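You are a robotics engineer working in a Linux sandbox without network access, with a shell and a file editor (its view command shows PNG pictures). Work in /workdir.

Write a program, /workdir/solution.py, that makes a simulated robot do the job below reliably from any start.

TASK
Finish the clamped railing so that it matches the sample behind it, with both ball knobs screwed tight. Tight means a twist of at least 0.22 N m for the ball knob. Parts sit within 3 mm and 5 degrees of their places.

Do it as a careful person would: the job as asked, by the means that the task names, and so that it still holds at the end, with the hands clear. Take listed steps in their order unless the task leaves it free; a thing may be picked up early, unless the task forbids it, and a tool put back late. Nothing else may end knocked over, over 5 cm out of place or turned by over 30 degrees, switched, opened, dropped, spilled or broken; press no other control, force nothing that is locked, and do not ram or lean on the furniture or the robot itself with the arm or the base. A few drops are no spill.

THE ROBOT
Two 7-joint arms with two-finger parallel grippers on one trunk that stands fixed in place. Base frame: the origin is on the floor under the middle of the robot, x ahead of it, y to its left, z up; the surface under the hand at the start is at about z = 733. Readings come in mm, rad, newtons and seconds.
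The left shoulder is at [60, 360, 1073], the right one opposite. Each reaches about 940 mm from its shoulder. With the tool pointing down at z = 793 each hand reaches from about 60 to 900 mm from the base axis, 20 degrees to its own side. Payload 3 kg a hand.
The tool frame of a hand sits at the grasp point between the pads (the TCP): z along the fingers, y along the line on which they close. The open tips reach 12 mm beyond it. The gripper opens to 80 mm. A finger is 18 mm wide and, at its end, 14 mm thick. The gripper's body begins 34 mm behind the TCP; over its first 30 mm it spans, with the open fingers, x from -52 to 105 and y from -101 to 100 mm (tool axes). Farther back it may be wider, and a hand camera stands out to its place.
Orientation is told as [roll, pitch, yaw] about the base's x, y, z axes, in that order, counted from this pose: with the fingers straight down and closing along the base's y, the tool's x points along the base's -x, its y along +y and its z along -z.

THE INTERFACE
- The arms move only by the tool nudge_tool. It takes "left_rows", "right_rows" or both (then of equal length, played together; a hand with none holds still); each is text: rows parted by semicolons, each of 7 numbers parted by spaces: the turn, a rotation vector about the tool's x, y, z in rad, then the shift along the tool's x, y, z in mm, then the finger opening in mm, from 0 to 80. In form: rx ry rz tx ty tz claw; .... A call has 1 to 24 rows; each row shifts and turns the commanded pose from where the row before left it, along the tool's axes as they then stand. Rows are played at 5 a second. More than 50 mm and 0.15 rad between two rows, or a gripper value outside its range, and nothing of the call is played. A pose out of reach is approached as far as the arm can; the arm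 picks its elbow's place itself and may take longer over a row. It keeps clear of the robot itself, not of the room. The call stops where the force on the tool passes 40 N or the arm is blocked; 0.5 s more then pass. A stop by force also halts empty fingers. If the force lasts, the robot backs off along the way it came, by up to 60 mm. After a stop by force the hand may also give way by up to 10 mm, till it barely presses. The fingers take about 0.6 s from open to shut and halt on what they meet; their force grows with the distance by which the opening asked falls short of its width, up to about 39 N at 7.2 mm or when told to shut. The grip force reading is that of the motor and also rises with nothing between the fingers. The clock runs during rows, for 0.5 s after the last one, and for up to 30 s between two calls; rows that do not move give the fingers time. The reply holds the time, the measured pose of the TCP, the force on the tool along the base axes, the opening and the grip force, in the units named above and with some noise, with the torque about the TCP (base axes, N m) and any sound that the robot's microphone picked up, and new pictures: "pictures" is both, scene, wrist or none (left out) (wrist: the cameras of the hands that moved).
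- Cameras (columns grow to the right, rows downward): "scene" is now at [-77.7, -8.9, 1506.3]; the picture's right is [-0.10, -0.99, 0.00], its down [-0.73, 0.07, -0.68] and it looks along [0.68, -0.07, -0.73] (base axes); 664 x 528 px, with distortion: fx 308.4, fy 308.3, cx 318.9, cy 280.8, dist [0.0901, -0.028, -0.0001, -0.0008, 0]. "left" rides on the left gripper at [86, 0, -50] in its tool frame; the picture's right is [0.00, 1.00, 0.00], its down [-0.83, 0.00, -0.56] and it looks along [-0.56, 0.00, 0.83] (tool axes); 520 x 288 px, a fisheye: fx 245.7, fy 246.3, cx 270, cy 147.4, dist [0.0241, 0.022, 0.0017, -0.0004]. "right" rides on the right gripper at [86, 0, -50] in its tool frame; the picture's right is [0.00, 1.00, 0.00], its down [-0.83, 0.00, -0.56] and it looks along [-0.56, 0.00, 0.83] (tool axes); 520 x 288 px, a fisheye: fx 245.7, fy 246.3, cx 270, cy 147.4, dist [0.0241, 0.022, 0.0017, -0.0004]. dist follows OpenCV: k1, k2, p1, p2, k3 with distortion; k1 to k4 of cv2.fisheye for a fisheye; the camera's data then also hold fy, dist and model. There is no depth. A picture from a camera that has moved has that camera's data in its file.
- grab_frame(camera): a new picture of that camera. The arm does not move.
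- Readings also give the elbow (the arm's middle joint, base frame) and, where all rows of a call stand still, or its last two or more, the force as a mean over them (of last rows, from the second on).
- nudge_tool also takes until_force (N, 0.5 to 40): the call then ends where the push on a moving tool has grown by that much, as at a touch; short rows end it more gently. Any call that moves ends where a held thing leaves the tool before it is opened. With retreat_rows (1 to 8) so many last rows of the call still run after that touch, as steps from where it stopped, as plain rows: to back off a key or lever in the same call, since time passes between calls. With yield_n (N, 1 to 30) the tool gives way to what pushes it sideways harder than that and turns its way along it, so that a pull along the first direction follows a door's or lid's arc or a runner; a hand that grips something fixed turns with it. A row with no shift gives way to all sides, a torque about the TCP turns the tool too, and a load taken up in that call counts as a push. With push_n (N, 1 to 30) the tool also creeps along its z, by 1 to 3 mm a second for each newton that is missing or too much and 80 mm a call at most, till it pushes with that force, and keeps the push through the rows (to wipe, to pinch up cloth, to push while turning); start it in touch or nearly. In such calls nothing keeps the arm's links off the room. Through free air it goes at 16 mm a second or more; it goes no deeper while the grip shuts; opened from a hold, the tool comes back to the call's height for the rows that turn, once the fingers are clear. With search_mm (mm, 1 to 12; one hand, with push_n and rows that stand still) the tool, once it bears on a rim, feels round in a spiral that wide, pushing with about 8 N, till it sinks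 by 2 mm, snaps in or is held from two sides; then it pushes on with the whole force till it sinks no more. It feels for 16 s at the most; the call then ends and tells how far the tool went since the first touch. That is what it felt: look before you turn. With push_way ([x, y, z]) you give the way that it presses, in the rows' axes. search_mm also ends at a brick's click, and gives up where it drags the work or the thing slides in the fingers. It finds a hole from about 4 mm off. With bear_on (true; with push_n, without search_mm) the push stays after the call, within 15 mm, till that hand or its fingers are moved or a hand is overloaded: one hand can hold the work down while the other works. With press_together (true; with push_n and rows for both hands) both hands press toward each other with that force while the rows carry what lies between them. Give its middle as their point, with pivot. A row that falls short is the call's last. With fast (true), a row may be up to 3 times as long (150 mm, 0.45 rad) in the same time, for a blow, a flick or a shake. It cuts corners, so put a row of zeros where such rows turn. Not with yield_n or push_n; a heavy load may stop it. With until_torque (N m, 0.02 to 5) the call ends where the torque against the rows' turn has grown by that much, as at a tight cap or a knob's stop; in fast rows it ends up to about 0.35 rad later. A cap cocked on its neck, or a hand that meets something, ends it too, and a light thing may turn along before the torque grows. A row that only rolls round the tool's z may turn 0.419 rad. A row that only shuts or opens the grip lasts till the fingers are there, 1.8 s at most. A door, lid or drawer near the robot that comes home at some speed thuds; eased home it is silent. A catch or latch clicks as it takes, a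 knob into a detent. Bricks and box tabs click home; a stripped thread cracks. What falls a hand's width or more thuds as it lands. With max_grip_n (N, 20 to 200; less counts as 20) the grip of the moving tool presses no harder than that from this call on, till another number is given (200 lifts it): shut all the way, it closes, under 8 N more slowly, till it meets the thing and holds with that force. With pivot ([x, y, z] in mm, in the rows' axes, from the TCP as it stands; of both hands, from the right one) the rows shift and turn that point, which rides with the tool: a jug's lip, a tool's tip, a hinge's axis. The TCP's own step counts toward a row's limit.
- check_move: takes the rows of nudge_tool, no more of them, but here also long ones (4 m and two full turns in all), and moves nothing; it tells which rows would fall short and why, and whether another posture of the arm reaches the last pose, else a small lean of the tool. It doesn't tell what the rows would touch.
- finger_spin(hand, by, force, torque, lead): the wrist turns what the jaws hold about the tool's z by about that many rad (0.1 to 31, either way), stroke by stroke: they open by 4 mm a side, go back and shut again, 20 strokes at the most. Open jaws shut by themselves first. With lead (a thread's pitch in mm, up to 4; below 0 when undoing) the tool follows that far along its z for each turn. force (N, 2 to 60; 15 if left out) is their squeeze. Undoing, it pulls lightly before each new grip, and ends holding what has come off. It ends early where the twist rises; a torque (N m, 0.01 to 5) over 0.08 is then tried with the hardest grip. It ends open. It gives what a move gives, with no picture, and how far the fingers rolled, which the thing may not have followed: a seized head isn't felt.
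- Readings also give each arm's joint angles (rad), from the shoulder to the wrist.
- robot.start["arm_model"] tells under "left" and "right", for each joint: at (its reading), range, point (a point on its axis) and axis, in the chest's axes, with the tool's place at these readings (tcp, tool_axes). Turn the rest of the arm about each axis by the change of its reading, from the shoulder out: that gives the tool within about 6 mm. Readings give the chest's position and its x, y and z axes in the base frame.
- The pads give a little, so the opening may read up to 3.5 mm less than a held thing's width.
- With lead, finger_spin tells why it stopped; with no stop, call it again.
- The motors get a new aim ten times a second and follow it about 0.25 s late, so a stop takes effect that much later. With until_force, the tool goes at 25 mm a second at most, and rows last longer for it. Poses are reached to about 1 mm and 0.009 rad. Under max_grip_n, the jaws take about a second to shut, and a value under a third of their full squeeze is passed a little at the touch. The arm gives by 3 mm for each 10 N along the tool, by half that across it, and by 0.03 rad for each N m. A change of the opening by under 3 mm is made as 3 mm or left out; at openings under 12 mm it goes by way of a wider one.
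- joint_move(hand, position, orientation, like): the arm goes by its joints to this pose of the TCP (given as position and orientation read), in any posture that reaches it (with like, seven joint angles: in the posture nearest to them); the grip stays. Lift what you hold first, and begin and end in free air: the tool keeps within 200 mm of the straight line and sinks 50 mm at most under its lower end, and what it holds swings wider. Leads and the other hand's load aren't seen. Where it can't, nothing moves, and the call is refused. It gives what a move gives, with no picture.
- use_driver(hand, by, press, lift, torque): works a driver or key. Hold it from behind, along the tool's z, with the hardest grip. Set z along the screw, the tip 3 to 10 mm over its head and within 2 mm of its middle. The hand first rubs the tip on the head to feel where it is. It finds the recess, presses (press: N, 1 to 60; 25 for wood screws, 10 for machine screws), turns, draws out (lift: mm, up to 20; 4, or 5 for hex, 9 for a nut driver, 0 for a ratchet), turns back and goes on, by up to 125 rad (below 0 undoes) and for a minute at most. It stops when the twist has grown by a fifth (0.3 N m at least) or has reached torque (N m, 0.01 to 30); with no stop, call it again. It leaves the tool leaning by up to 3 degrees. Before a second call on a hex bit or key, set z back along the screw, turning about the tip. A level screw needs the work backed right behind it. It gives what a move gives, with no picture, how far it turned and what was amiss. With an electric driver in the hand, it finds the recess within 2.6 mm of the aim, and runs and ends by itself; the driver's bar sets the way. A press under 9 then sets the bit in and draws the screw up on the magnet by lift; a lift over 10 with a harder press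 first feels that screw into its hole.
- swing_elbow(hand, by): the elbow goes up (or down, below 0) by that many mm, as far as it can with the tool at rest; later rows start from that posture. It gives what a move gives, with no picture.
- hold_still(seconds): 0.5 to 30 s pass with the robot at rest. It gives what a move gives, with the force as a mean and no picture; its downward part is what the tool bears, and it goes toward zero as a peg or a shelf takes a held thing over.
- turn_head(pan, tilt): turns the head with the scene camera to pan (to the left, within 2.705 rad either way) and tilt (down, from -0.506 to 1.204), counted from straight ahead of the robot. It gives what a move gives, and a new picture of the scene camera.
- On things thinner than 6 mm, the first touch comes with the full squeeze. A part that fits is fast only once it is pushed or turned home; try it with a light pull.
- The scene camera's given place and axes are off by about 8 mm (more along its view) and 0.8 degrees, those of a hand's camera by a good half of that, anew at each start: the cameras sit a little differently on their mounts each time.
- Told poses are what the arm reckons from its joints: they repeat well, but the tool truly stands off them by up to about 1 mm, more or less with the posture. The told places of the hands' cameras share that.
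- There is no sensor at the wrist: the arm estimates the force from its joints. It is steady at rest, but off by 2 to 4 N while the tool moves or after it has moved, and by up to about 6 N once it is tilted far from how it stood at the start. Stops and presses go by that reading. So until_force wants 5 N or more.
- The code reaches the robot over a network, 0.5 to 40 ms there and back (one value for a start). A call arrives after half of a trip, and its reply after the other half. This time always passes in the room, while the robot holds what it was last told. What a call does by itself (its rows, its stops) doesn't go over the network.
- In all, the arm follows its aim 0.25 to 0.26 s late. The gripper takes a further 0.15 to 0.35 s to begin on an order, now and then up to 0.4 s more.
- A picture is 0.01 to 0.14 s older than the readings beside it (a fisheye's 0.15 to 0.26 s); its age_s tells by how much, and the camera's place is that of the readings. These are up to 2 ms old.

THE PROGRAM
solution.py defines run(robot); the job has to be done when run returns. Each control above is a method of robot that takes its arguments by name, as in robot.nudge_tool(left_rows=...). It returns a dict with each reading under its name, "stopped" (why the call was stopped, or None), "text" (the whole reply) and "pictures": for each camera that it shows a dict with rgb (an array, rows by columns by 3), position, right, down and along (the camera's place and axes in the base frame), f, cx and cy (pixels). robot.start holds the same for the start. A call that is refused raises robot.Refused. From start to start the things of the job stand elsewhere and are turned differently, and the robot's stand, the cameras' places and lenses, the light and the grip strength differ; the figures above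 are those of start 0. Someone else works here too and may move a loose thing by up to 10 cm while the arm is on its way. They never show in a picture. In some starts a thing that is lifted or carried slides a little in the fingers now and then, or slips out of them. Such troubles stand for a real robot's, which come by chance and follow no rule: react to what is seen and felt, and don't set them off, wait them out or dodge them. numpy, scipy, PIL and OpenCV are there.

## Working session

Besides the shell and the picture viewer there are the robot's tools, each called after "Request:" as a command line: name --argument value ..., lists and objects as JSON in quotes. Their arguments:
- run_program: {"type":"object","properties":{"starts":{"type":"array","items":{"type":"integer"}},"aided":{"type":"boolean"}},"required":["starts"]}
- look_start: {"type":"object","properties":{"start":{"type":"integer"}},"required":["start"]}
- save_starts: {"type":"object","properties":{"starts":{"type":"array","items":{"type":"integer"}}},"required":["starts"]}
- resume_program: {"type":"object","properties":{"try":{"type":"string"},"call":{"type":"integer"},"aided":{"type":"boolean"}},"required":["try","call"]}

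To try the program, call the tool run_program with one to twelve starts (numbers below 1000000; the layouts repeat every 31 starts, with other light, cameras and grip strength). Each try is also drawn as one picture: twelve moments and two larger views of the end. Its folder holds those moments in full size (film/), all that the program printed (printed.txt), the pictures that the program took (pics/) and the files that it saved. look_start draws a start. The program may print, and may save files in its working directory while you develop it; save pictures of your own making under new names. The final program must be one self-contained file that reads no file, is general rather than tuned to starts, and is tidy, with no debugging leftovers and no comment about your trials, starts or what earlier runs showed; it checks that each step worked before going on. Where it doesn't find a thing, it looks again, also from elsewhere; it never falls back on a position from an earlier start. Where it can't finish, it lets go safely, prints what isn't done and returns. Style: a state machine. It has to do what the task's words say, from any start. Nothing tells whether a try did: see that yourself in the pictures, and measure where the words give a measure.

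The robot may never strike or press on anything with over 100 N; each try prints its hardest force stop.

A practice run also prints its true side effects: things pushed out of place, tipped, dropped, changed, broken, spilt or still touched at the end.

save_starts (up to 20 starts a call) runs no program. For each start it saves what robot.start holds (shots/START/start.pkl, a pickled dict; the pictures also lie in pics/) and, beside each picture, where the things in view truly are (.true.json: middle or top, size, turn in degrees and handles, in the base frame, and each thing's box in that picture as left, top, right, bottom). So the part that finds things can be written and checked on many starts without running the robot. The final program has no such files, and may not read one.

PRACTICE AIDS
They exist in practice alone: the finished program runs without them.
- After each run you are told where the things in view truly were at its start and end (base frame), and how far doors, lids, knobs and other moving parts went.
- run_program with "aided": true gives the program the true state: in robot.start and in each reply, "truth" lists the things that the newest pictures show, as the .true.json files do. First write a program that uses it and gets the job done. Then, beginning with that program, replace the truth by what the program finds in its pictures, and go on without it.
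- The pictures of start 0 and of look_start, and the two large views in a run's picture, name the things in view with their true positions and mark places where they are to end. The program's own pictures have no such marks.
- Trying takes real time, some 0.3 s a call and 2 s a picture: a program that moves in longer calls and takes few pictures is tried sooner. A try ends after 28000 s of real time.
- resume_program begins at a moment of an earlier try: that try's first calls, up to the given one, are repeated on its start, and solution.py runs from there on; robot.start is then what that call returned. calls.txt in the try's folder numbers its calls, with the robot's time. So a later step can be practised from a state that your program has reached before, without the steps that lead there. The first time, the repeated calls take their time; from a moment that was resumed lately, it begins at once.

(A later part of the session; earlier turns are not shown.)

```bash
cd /workdir; ls dev dev/src; wc -l dev/src/*; ls runs | tail -30
```

```text
dev:
S.py
a.png
b.png
build.py
cam0.py
col.py
col2.py
d0.npy
ed.py
kin0.py
lg.sh
lib0.py
m0.png
m1.png
m1.py
mont.py
rs.py
sb.sh
src
t1.py
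t10.py
t11.py
t12.py
t13.py
t14.py
t15.py
t16.py
t17.py
t18.py
t19.py
t2.py
t20.py
t21.py
t22.py
t23.py
t24.py
t25.py
t26.py
t27.py
t28.py
t29.py
t3.py
t30.py
t31.py
t32.py
t33.py
t34.py
t35.py
t36.py
t37.py
t37b.py
t38.py
t39.py
t4.py
t40.py
t41.py
t42.py
t43.py
t44.py
t45.py
t46.py
t47.py
t48.py
t49.py
t5.py
t50.py
t51.py
t52.py
t53.py
t54.py
t55.py
t56.py
t57.py
t58.py
t6.py
t7.py
t8.py
t9.py
tail_collect.py
tail_drag.py
tail_hand.py
tail_log.py
tail_probe.py
tail_state.py
tail_survey.py
tile.py

dev/src:
01_base.py
02_shapes.py
03_view.py
04_find.py
05_arm.py
06_grips.py
07_rig.py
08_scene.py
09_tactics.py
10_job.py
    97 dev/src/01_base.py
   221 dev/src/02_shapes.py
   265 dev/src/03_view.py
   212 dev/src/04_find.py
   204 dev/src/05_arm.py
   348 dev/src/06_grips.py
   207 dev/src/07_rig.py
   168 dev/src/08_scene.py
   119 dev/src/09_tactics.py
   425 dev/src/10_job.py
  2266 total
021_start7
021_start8
021_start9
022_start25
023_start11
024_start11
025_start1
025_start10
025_start17
025_start18
025_start2
025_start21
025_start22
025_start23
025_start25
025_start27
025_start29
025_start8
026_start1
026_start12
026_start13
026_start16
026_start19
026_start20
026_start24
026_start25
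026_start27
026_start28
026_start30
026_start8
```

```bash
cd /workdir/dev; cat src/01*.py src/02*.py src/03*.py
```

```text
"""Finish a clamped railing so that it matches the sample behind it.

The robot finds the frame, calibrates its cameras on it, reads the order of the balusters from the
sample and finds the loose parts. Each part is then picked and taken to its place. A part that no
grip takes there directly is first laid down where one does. Lengths are mm, angles rad, and poses
4 x 4 matrices in the base frame.
"""
import functools
import heapq
import itertools
from dataclasses import dataclass, field, replace

import cv2
import numpy as np
from scipy.spatial import ConvexHull
from scipy.spatial.transform import Rotation

HANDS = ("left", "right")
TABLE = 733.0
UP = np.array([0.0, 0.0, 1.0])
TOOL_DOWN = np.diag([-1.0, 1.0, -1.0])


class Setback(Exception):
    """A step did not work; the job goes on from a new look at the table."""


def other_hand(hand):
    return HANDS[hand == "left"]


# ---------------------------------------------------------------- geometry

def unit(v):
    return v / (np.linalg.norm(v, axis=-1, keepdims=True) + 1e-12)


def turn(vector):
    vector = np.asarray(vector, float)
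    return Rotation.from_rotvec(vector.reshape(-1, 3)).as_matrix().reshape(vector.shape + (3,))


def turn_vector(matrix):
    return Rotation.from_matrix(matrix.reshape(-1, 3, 3)).as_rotvec().reshape(matrix.shape[:-1])


def yawed(angle):
    return turn(np.multiply.outer(angle, UP))


def wrapped(angle):
    return (angle + np.pi) % (2 * np.pi) - np.pi


def angle_between(a, b):
    return np.arctan2(np.linalg.norm(np.cross(a, b), axis=-1), np.sum(a * b, axis=-1))


def shortest_turn(a, b):
    """The rotation vector that takes direction a to direction b."""
    return unit(np.cross(a, b)) * angle_between(a, b)[..., None]


def pose(position=(0, 0, 0), rotation=np.eye(3)):
    position = np.asarray(position, float)
    out = np.zeros(np.broadcast_shapes(position.shape[:-1], rotation.shape[:-2]) + (4, 4))
    out[..., :3, :3], out[..., :3, 3], out[..., 3, 3] = rotation, position, 1
    return out


def place(poses):
    return poses[..., :3, 3]


def axes(poses):
    return poses[..., :3, :3]


def inverse(poses):
    return np.linalg.inv(poses)


def shifted(poses, offset):
    return pose(place(poses) + offset, axes(poses))


def carried(poses, points):
    """Points given in the axes of one or many poses, in the outer frame."""
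    return points @ np.swapaxes(axes(poses), -1, -2) + place(poses)[..., None, :]


def grid(*ranges):
    return np.stack(np.meshgrid(*ranges, indexing="ij"), -1).reshape(-1, len(ranges)).astype(float)


def ramp(value, low, high):
    return np.clip((value - low) / (high - low), 0, 1)
# ---------------------------------------------------------------- shapes of the things

class Piece:
    """A convex solid of one colour, with points along its edges and the two faces that meet there."""

    def __init__(self, corners, colour, spacing):
        self.corners, self.colour = corners, colour
        self.low, self.high = corners.min(0), corners.max(0)
        hull = ConvexHull(corners)
        self.planes = np.unique(hull.equations.round(5), axis=0)
        rows = []
        for face, (normal, others) in enumerate(zip(hull.equations[:, :3], hull.neighbors)):
            for side, other in enumerate(others):
                if other > face and normal @ hull.equations[other, :3] < 0.9999:
                    a, b = corners[np.delete(hull.simplices[face], side)]
                    count = max(1, round(np.linalg.norm(b - a) / spacing))
                    for share in (np.arange(count) + 0.5) / count:
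                        rows.append([a + share * (b - a), unit(b - a), normal, hull.equations[other, :3]])
        self.edges = np.array(rows)


def block(low, high, colour, spacing=6.0):
    return Piece(grid(*zip(low, high)), colour, spacing)


def turned(profile, colour, x=0.0, z=0.0):
    """A solid of revolution about the z axis from (height, radius) pairs."""
    ring = np.linspace(0, 2 * np.pi, 20, endpoint=False)
    corners = [[x + 1.006 * r * np.cos(a), 1.006 * r * np.sin(a), z + s] for s, r in profile for a in ring]
    return Piece(np.array(corners), colour, 3.5)


def mirrored(profile):
    return [(-s, r) for s, r in profile]


class Shape:
    """A union of convex pieces; holes are (x, y, z, radius) in faces that look along z."""

    def __init__(self, name, pieces, holes=(), round_=False):
        self.name, self.pieces, self.round = name, pieces, round_
        self.holes = np.array(holes, float).reshape(-1, 4)
        self.edges = np.concatenate([p.edges for p in pieces])
        self.edge_colours = np.concatenate([[p.colour] * len(p.edges) for p in pieces])
        points = np.concatenate([p.corners for p in pieces] + [self.edges[:, 0]])
        self.skin = points[np.unique(np.round(points / 5), axis=0, return_index=True)[1]]
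        self.cloud = points[np.unique(np.round(points / 12), axis=0, return_index=True)[1]]
        self.middles = pose([(p.low + p.high) / 2 for p in pieces])
        self.halves = np.array([(p.high - p.low) / 2 for p in pieces])
        self.colours = np.array([p.colour for p in pieces])


TENON = [(75, 7), (86, 7), (89, 4.5)]


def baluster(name, colour, both_ends, between):
    ends = [turned(TENON, "pale"), turned(mirrored(TENON), "pale")]
    runs = both_ends + [mirrored(run) for run in both_ends] + between
    return Shape(name, ends + [turned(run, colour) for run in runs], round_=True)


VASE = baluster("brown baluster", "brown", [[(61, 8.3), (68.5, 12.8), (75, 12.9)]], [
    [(-61, 8.3), (-50, 13.1), (-40, 15.5), (-31, 16.7), (-15, 14.8), (0, 12.2), (15, 9.7)],
    [(15, 9.7), (27, 7.9)], [(27, 7.9), (47, 7.1)], [(47, 7.1), (55, 11.5), (61, 8.3)]])
BOBBIN = baluster("teal baluster", "teal", [[(16, 9), (22, 13.1), (28, 7.9)], [(28, 7.9), (55, 7.9)], [(55, 7.9), (67, 13), (75, 13)]],
                  [[(-16, 9), (-8, 13.8), (8, 13.8), (16, 9)]])
BALL = [(0.5 + 19.6 * np.sin(a), 19.6 * np.cos(a)) for a in np.radians(np.arange(-63, 82, 18))] + [(20, 0.5)]
KNOB = Shape("ball knob", [turned(BALL, "brown"), turned([(-28, 15.9), (-24, 15.9), (-17, 9.5)], "brown")], round_=True)
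KNOB_BASE = 28.0

POST_X, SLOT_X = 178.0, 56.0 * np.arange(-2, 3)
FRAME_FOOT, POST_TOP, STUD_TOP = 36.0, 150.0, 188.0
RAIL = Shape("top rail", [block((-200, -23, -13), (200, 23, 13), "brown")],
             holes=[(x, 0, 13, 8.5) for x in (-POST_X, POST_X)])


def frame_pieces():
    """Bottom rail and posts, with the origin in the mouth of the middle hole and x along the rail."""
    return [block((-200, -25, -FRAME_FOOT), (200, 25, 0), "brown")] + [
        block((x - 17, -17, 0), (x + 17, 17, POST_TOP), "brown") for x in (-POST_X, POST_X)]


FRAME = Shape("frame", frame_pieces() + [piece for x in (-POST_X, POST_X) for piece in (
    turned([(POST_TOP, 8), (171, 8), (174, 5.5)], "pale", x),
    turned([(174, 4), (STUD_TOP, 4)], "steel", x),
    block((x + np.sign(x) * 22 - 4, -28, -FRAME_FOOT), (x + np.sign(x) * 22 + 4, 28, -2), "steel"),
    block((x + np.sign(x) * 34 - 22, -32, -FRAME_FOOT), (x + np.sign(x) * 34 + 22, 32, 4 - FRAME_FOOT), "steel"))],
    holes=[(x, 0, 0, 7.2) for x in SLOT_X])
SAMPLE_FOOT = 94.0
SAMPLE = Shape("sample", frame_pieces() + [
    block((-200, -23, POST_TOP), (200, 23, 176), "brown"),
    block((-210, -50, -SAMPLE_FOOT), (210, 50, -FRAME_FOOT), "pale"),
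    block((-130, -17, 0), (130, 17, POST_TOP), "other")]
    + [turned(BALL, "brown", x, 176 + KNOB_BASE) for x in (-POST_X, POST_X)])
LONG_RACK = Shape("rack", [block((-100, -20, -10), (100, 20, 10), "pale")])
SHORT_RACK = Shape("rack", [block((-65, -20, -10), (65, 20, 10), "pale")])


@dataclass(eq=False)
class Thing:
    shape: Shape
    pose: np.ndarray
    laid: bool = False
    doubted: bool = False
    shoves: int = 0
    troubles: int = 0


LYING = {VASE: (16.0, -0.04), BOBBIN: (14.0, 0.0), KNOB: (20.0, 0.19)}
STANDING = {BOBBIN: 95.0, KNOB: KNOB_BASE, RAIL: 13.0, LONG_RACK: 10.0, SHORT_RACK: 10.0}


def resting(shape, x, y, yaw, lying):
    """Poses of a thing at rest on the table."""
    height, rise = LYING[shape] if lying else (STANDING[shape], 1.0)
    return pose(np.stack(np.broadcast_arrays(x, y, TABLE + height), -1), yawed(yaw) @ turn([0, -np.arccos(rise), 0]))


@dataclass(eq=False)
class Seat:
    """A part's place in the frame's axes, how high over it the part first touches, and when its turn comes."""
    shape: Shape
    local: np.ndarray
    entry: float
    stage: int
    part: Thing = None
    tight: bool = False


def railing_seats(pattern):
    """The seats for a pattern of (shape, foot down), in the order of work: vases first, from the posts inward."""
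    slots = sorted(zip(SLOT_X, pattern), key=lambda slot: (slot[1][0] is not VASE, -abs(slot[0])))
    return ([Seat(shape, pose([x, 0, 75], turn([0 if foot_down else np.pi, 0, 0])), 14, 0) for x, (shape, foot_down) in slots]
            + [Seat(RAIL, pose([0, 0, POST_TOP + 13]), STUD_TOP - POST_TOP, 1)]
            + [Seat(KNOB, pose([x, 0, POST_TOP + 26 + KNOB_BASE]), 12, 2) for x in (-POST_X, POST_X)])


def aligning(shape, at, goal):
    """The least rigid motion that brings a part to a pose; a round part may end spun about its axis."""
    spin = shortest_turn(at[:3, 2], goal[:3, 2]) if shape.round else turn_vector(axes(goal) @ axes(at).T)
    return pose(place(goal), turn(spin)) @ pose(-place(at))


def apart(shape, at, goal):
    """The farthest that any point of a part is from where it would be at another pose."""
    points = carried(at, shape.cloud)
    return np.linalg.norm(carried(aligning(shape, at, goal), points) - points, axis=1).max()


def solids(things, colour=None):
    """The boxes round the pieces of some things, or round those of one colour, as poses and half sizes."""
    chosen = [(t, (t.shape.colours == colour) | (colour is None)) for t in things]
    return (np.concatenate([t.pose @ t.shape.middles[own] for t, own in chosen] + [np.zeros((0, 4, 4))]),
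            np.concatenate([t.shape.halves[own] for t, own in chosen] + [np.zeros((0, 3))]))


def joined(*boxes):
    return tuple(np.concatenate(part) for part in zip(*boxes))


def hidden(eyes, points, boxes, margin=1.0):
    """Which lines of sight from the eyes to the points pass through one of the boxes."""
    eyes, points = np.broadcast_arrays(eyes, points)
    back, half = inverse(boxes[0]), boxes[1][:, None] + margin
    start = carried(back, eyes.reshape(-1, 3))
    way = carried(back, points.reshape(-1, 3)) - start
    way[np.abs(way) < 1e-9] = 1e-9
    a, b = (-half - start) / way, (half - start) / way
    enter, leave = np.minimum(a, b).max(-1), np.maximum(a, b).min(-1)
    return ((enter < leave) & (enter < 1) & (leave > 0)).any(0).reshape(points.shape[:-1])


def backed(eyes, points, boxes, margin=1.0):
    """Which lines of sight go on from the points to one of the boxes."""
    return hidden(points, points + 800 * unit(points - eyes), boxes, margin)


# ---------------------------------------------------------------- shape of a hand, in tool axes

HAND_CAMERA = pose([86, 0, -51], np.array([[0, 1, 0], [-0.827, 0, -0.562], [-0.562, 0, 0.827]]).T)
HAND_BODY = np.array([[(-32, -102, -100), (32, 102, -34)], [(-52, -16, -85), (-26, 16, -48)],
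                      [(32, -14, -85), (106, 14, -34)], [(-48, -55, -165), (48, 55, -100)]], float)


def box_skin(low, high, spacing):
    points = grid(*[np.linspace(a, b, int(np.ceil((b - a) / spacing)) + 1) for a, b in zip(low, high)])
    return points[(np.isclose(points, low) | np.isclose(points, high))[:, :2].any(1) | np.isclose(points[:, 2], high[2])]


def tapered(points):
    """The housing narrows toward the fingers and toward its ends."""
    x, y, z = points.T
    return np.stack([x * (0.67 + ramp(-z, 34, 100) * (0.33 - 0.2 * (y / 102) ** 2)), y * (0.95 + 0.05 * ramp(-z, 34, 50)), z], 1)


BODY_CLOUD = np.concatenate([tapered(box_skin(*HAND_BODY[0], 13))]
                            + [box_skin(low, high, step) for (low, high), step in zip(HAND_BODY[1:], (16, 15, 25))])
# The wrist's handle and the gripper's lead stand out on opposite sides; the hands are mirror images.
BUMPS = {hand: np.concatenate([box_skin((-39, 55, -145), (39, 96, -104), 18), box_skin((-10, -100, -116), (10, -55, -100), 23)])
         * [1, side, 1] for hand, side in zip(HANDS, (1, -1))}


def finger_cloud(opening):
    rings = [(12, 9, 14), (2, 9, 14), (-8, 9.5, 16), (-20, 10, 21), (-34, 10.5, 26)]
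    return np.array([[x * width, side * (opening / 2 + y * thick), z] for z, width, thick in rings
                     for x in (-1, 0, 1) for y in (0, 0.5, 1) for side in (-1, 1)])


def body_cloud(hand):
    return np.concatenate([BODY_CLOUD, BUMPS[hand]])


def hand_cloud(hand, opening):
    return np.concatenate([finger_cloud(opening), body_cloud(hand)])


def hand_boxes(tool, opening):
    """What a hand hides from a camera: the fingers and the body."""
    middles = [(0, side * (opening / 2 + y), z) for side in (-1, 1) for y, z in ((7, 0), (14, -23))] + [(0, 0, -67)]
    halves = [(10, 8, 13), (11, 15, 11)] * 2 + [(32, 102, 33)]
    return tool @ pose(middles), np.array(halves, float)
# ---------------------------------------------------------------- cameras and pictures

@dataclass
class Camera:
    """What is learnt about a camera: the colour of the table in it, and how it sits off its told pose."""
    spread: np.ndarray
    white: np.ndarray = None
    offset: np.ndarray = field(default_factory=lambda: np.zeros(6))
    mount: np.ndarray = field(default_factory=pose)

    def adjust(self, offset):
        self.offset, self.mount = offset, pose(offset[:3], turn(offset[3:]))


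def tint(rgb, colour):
    """How much a colour, taken relative to the table's, looks like a material (0 to 1)."""
    logs = np.log(np.maximum(rgb, 0) + 0.02)
    red, yellow = logs[..., 0] - logs[..., 1], logs[..., 1] - logs[..., 2]
    if colour == "brown":
        return ramp(red - 0.45 * yellow, 0.06, 0.14)
    if colour == "teal":
        return ramp(-red, 0.08, 0.22)
    return ramp(red + yellow, 0.2, 0.34) * ramp(red, 0.04, 0.1) * ramp(-red, -0.36, -0.26)


def told_pose(picture):
    left, _, right = np.linalg.svd(np.array([picture["right"], picture["down"], picture["along"]], float).T)
    return pose(picture["position"], left @ right)


class View:
    """A picture with its camera's pose and lens, and the boxes of the robot that may hide things in it."""

    def __init__(self, picture, told, camera, robot_boxes):
        self.told, self.camera, self.robot_boxes = told, camera, robot_boxes
        self.focal = np.array([picture["f"], picture.get("fy", picture["f"])])
        self.centre = np.array([picture["cx"], picture["cy"]])
        self.dist = np.append(picture.get("dist", []), np.zeros(5))
        self.fisheye = picture.get("model") == "fisheye"
        self.rgb = np.asarray(picture["rgb"], np.float32)
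        if camera.white is None:
            table = grid(np.arange(350, 900, 20), np.arange(-500, 500, 20), [TABLE])
            pixels, seen = self.project(table)
            seen &= ~hidden(self.eye, table, robot_boxes, 10)
            camera.white = np.median(self.sample(pixels[seen]), axis=0)
        self.rgb, self.tints = self.rgb / camera.white, {}

    @property
    def pose(self):
        return self.told @ self.camera.mount

    @property
    def eye(self):
        return place(self.pose)

    def project(self, points):
        """The pixels of points, and which of them lie in the picture."""
        own = self.pose
        x, y, z = np.moveaxis((points - place(own)) @ axes(own), -1, 0)
        k = self.dist
        if self.fisheye:
            radius = np.hypot(x, y) + 1e-9
            angle = np.arctan2(radius, z)
            scale = angle * np.polyval([k[3], k[2], k[1], k[0], 1], angle ** 2) / radius
            flat, ahead = np.stack([x * scale, y * scale], -1), angle < 1.3
        else:
            x, y = x / np.maximum(z, 1), y / np.maximum(z, 1)
            r2 = x * x + y * y
            scale = np.polyval([k[4], k[1], k[0], 1], r2)
            flat = np.stack([x * scale + 2 * k[2] * x * y + k[3] * (r2 + 2 * x * x),
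                             y * scale + k[2] * (r2 + 2 * y * y) + 2 * k[3] * x * y], -1)
            ahead = (z > 1) & (r2 < 2)
        pixels = flat * self.focal + self.centre
        size = np.array(self.rgb.shape[1::-1])
        return pixels, ahead & ((pixels > 3) & (pixels < size - 4)).all(-1)

    def sample(self, pixels, image=None):
        """The picture, or an image of its size, between its pixels."""
        image = self.rgb if image is None else image
        count = pixels[..., 0].size
        flat = np.zeros((count // 1024 + 1, 1024, 2), np.float32)
        flat.reshape(-1, 2)[:count] = np.clip(pixels.reshape(-1, 2), -1, 2000)
        out = cv2.remap(image, flat, None, cv2.INTER_LINEAR, borderMode=cv2.BORDER_REPLICATE)
        return out.reshape((-1,) + image.shape[2:])[:count].reshape(pixels.shape[:-1] + image.shape[2:])

    def tinted(self, colour):
        if colour not in self.tints:
            self.tints[colour] = tint(cv2.GaussianBlur(self.rgb, (0, 0), 0.7), colour).astype(np.float32)
        return self.tints[colour]

    def mm_per_pixel(self, points):
        return np.linalg.norm(points - self.eye, axis=-1) / self.focal[0]


# ---------------------------------------------------------------- fitting a shape to its edges

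def outline(shape, eye):
    """Points on a shape's outline and on the rims of its holes, with tangents, outward ways and colours."""
    points, tangents, first, second = np.moveaxis(shape.edges, 1, 0)
    sight = points - eye
    keep = (np.sum(sight * first, 1) * np.sum(sight * second, 1) < 0) & np.isin(shape.edge_colours, list(CHROMA))
    points, tangents, colours = points[keep], tangents[keep], shape.edge_colours[keep]
    outward = unit(np.cross(tangents, sight[keep]))
    outward *= np.sign(np.sum(outward * (first + second)[keep], 1))[:, None]
    rays = points + outward * (0.6 + 0.004 * np.linalg.norm(sight[keep], axis=1))[:, None] - eye
    free = np.ones(len(points), bool)
    for piece in shape.pieces:
        slope, height = rays @ piece.planes[:, :3].T, piece.planes @ np.append(eye, 1)
        meet = -height / np.where(np.abs(slope) < 1e-9, 1e-9, slope)
        free &= np.where(slope < 0, meet, 0).max(1) > np.where(slope >= 0, meet, np.inf).min(1)
    parts = [(points[free], tangents[free], outward[free], colours[free])]
    ring = yawed(np.linspace(0, 2 * np.pi, 20, endpoint=False))
    for hole in shape.holes:
        if unit(eye - hole[:3])[2] > 0.35:
            rim = hole[:3] + hole[3] * ring[:, :, 0]
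            seen = ~hidden(eye, rim + 2 * UP, (shape.middles, shape.halves), 0.5)
            parts.append((rim[seen], ring[seen, :, 1], ring[seen, :, 0], np.full(seen.sum(), "hole")))
    return [np.concatenate(column) for column in zip(*parts)]


CHROMA = {"brown": np.array([1, -1.45, 0.45]), "teal": np.array([-1, 1, 0]), "pale": np.array([0.6, 0, -0.6])}


@dataclass
class Edges:
    """Outline points of a shape in one view and where the picture has an edge beside each."""
    view: View
    points: np.ndarray
    normals: np.ndarray
    targets: np.ndarray
    weights: np.ndarray
    due: np.ndarray

    def misses(self, at):
        return np.sum((self.view.project(carried(at, self.points))[0] - self.targets) * self.normals, 1)


def find_edges(view, shape, at, others, reach):
    """Looks across a shape's outline, reach mm either way, for a step from its colour to another.

    Where one of the other things stands behind it in the same colour, no edge is due and none is believed.
    """
    points, tangents, outward, colours = outline(shape, carried(inverse(at), view.eye[None])[0])
    world = carried(at, points)
    pixels, seen = view.project(world)
    seen[seen] = ~hidden(view.eye, world[seen], joined(solids(others), view.robot_boxes))
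    points, tangents, outward, colours, world, pixels = (
        column[seen] for column in (points, tangents, outward, colours, world, pixels))
    along = unit(view.project(carried(at, points + 0.1 * tangents))[0] - pixels)
    normals = along[:, ::-1] * [1, -1]
    normals *= np.sign(np.sum(normals * (view.project(carried(at, points + 0.1 * outward))[0] - pixels), 1))[:, None]
    span = np.clip(reach / view.mm_per_pixel(world), 1.5, 24)
    steps = np.arange(-2 * np.ceil(span.max(initial=2)) - 6, 2 * np.ceil(span.max(initial=2)) + 7) / 2
    lines = pixels[:, None] + steps[:, None] * normals[:, None]
    rgb = sum(view.sample(lines + side * along[:, None]) for side in (-1, 0, 1)) / 3
    count = len(steps) - 12

    def window(*offsets):
        return sum(rgb[:, 6 + k:6 + k + count] for k in offsets) / len(offsets)

    inner, outer, step = window(-5, -4, -3, -2), window(2, 3, 4, 5), window(-2, -1) - window(1, 2)
    gate, strength = np.zeros((2,) + inner.shape[:2])
    for colour in np.unique(colours):
        own = colours == colour
        if colour == "hole":
            gate[own] = ramp(1 - inner[own, :, 0] / (outer[own, :, 0] + 0.01), 0.15, 0.4)
            strength[own] = np.maximum(-step[own, :, 0], 0)
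        else:
            lit = ramp(outer[own].sum(-1) / (inner[own].sum(-1) + 0.01), 0.3, 0.55)
            gate[own] = ramp(tint(inner[own], colour) - lit * tint(outer[own], colour), 0.15, 0.7)
            strength[own] = np.maximum(step[own] @ CHROMA[colour], 0) + 0.25 * np.abs(step[own].mean(-1))
    offsets = steps[6:-6]
    peak = np.zeros(gate.shape, bool)
    peak[:, 1:-1] = (strength[:, 1:-1] >= strength[:, :-2]) & (strength[:, 1:-1] > strength[:, 2:])
    near = np.abs(offsets) / span[:, None]
    merit = gate * np.sqrt(strength) * peak * np.exp(-0.7 * near ** 2) * (near <= 1)
    best, row = np.clip(merit.argmax(1), 1, count - 2), np.arange(len(points))
    before, top, after = (strength[row, best + k] for k in (-1, 0, 1))
    found = offsets[best] + 0.25 * np.clip((after - before) / (2 * top - before - after + 1e-9), -1, 1)
    weights = gate[row, best] * (merit[row, best] > 0)
    beside = carried(at, points + (found * view.mm_per_pixel(world))[:, None] * outward)
    due = np.ones(len(points), bool)
    for colour in set(colours) & set(CHROMA):
        own, alike = colours == colour, solids(others, colour)
        due[own] = ~backed(view.eye, world[own], alike, 2)
        weights[own] *= ~backed(view.eye, beside[own], alike, 2)
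    return Edges(view, points, normals, pixels + found[:, None] * normals, weights, due)


@dataclass
class Fit:
    pose: np.ndarray
    support: float
    count: int
    error: float


def nudged(at, step):
    return pose(place(at) + step[:3], turn(step[3:]) @ axes(at))


def fit_shape(shape, guess, views, others, prior, reaches=(12, 7, 4, 2.5), calibrate=()):
    """Moves a shape, and the mounts of the cameras to calibrate, till its outline lies on the edges.

    prior(pose) gives residuals, in standard deviations, for what is known without the pictures.
    Blur lets the outline swell or shrink a little in each view, the more the smaller the shape is in it.
    """
    at, probes = guess, np.array([0.05] * 3 + [5e-4] * 3 + ([0.05] * 3 + [2e-4] * 3) * len(calibrate))
    for reach in reaches:
        found = [e for e in (find_edges(view, shape, at, others, reach) for view in views) if len(e.points)]
        if not found:
            return Fit(guess, 0.0, 0, np.inf)
        grains = [e.view.mm_per_pixel(carried(at, e.points)) for e in found]
        scales = np.clip(0.35 * reach / np.concatenate(grains), 0.7, 8)
        weights = np.concatenate([e.weights / np.sqrt(1 + e.weights.sum() / 60) for e in found])
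        mounts = [camera.offset for camera in calibrate]

        def residuals(step):
            for camera, mount, change in zip(calibrate, mounts, step[6:].reshape(-1, 6)):
                camera.adjust(mount + change)
            moved = nudged(at, step[:6])
            return np.concatenate([e.misses(moved) for e in found] + [prior(moved)] + [c.offset / c.spread for c in calibrate])

        base = residuals(0 * probes)
        slopes = np.stack([(residuals(probe) - base) / probe.sum() for probe in np.diag(probes)], 1)
        swells = np.repeat(np.diag([np.clip(0.5 * g.mean() ** 2, 0.15, 0.5) for g in grains]), [len(g) for g in grains], axis=0)
        slopes = np.hstack([slopes, np.pad(swells, ((0, len(base) - len(swells)), (0, 0)))])
        damping = np.diag([1e-3] * 3 + [4] * 3 + [0] * 6 * len(calibrate) + [1] * len(found))
        left, trust = base, np.ones(len(base))
        for loose in (2, 1.5, 1, 1, 1):
            trust[:len(weights)] = weights / (1 + (left[:len(weights)] / (loose * scales)) ** 2) ** 2
            spread = np.linalg.inv((slopes.T * trust) @ slopes + damping)
            step = -spread @ (slopes.T * trust) @ base
            left = base + slopes @ step
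        residuals(step[:len(probes)])
        at = nudged(at, step[:6])
    good = np.concatenate([e.weights > 0.3 for e in found]) & (np.abs(left[:len(weights)]) < 1.5 * scales)
    due = good | np.concatenate([e.due for e in found])
    return Fit(at, good.sum() / max(due.sum(), 1), int(good.sum()), float(np.sqrt(np.linalg.eigvalsh(spread[:3, :3])[-1])))


def near_prior(known, shift, twist):
    """A pose lies near a known one, by so many mm along and rad about its own axes."""
    back = inverse(known)

    def prior(at):
        change = back @ at
        return np.concatenate([place(change) / shift, turn_vector(axes(change)) / twist])
    return prior


def grip_prior(tool, known, shift, twist):
    """A held part lies near a known pose, by so many mm along and rad about the tool's axes."""
    def prior(at):
        change = inverse(tool) @ at @ inverse(known) @ tool
        return np.concatenate([place(change) / shift, turn_vector(axes(change)) / twist])
    return prior


def level_prior(height, axis_rise=1.0, give=0.7):
    """A thing rests with its origin at this height and its z axis rising by this sine."""
    def prior(at):
        lean = at[:2, 2] if axis_rise == 1 else [at[2, 2] - axis_rise]
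        return np.append(np.divide(lean, 0.006 * give), (at[2, 3] - height) / give)
    return prior
```

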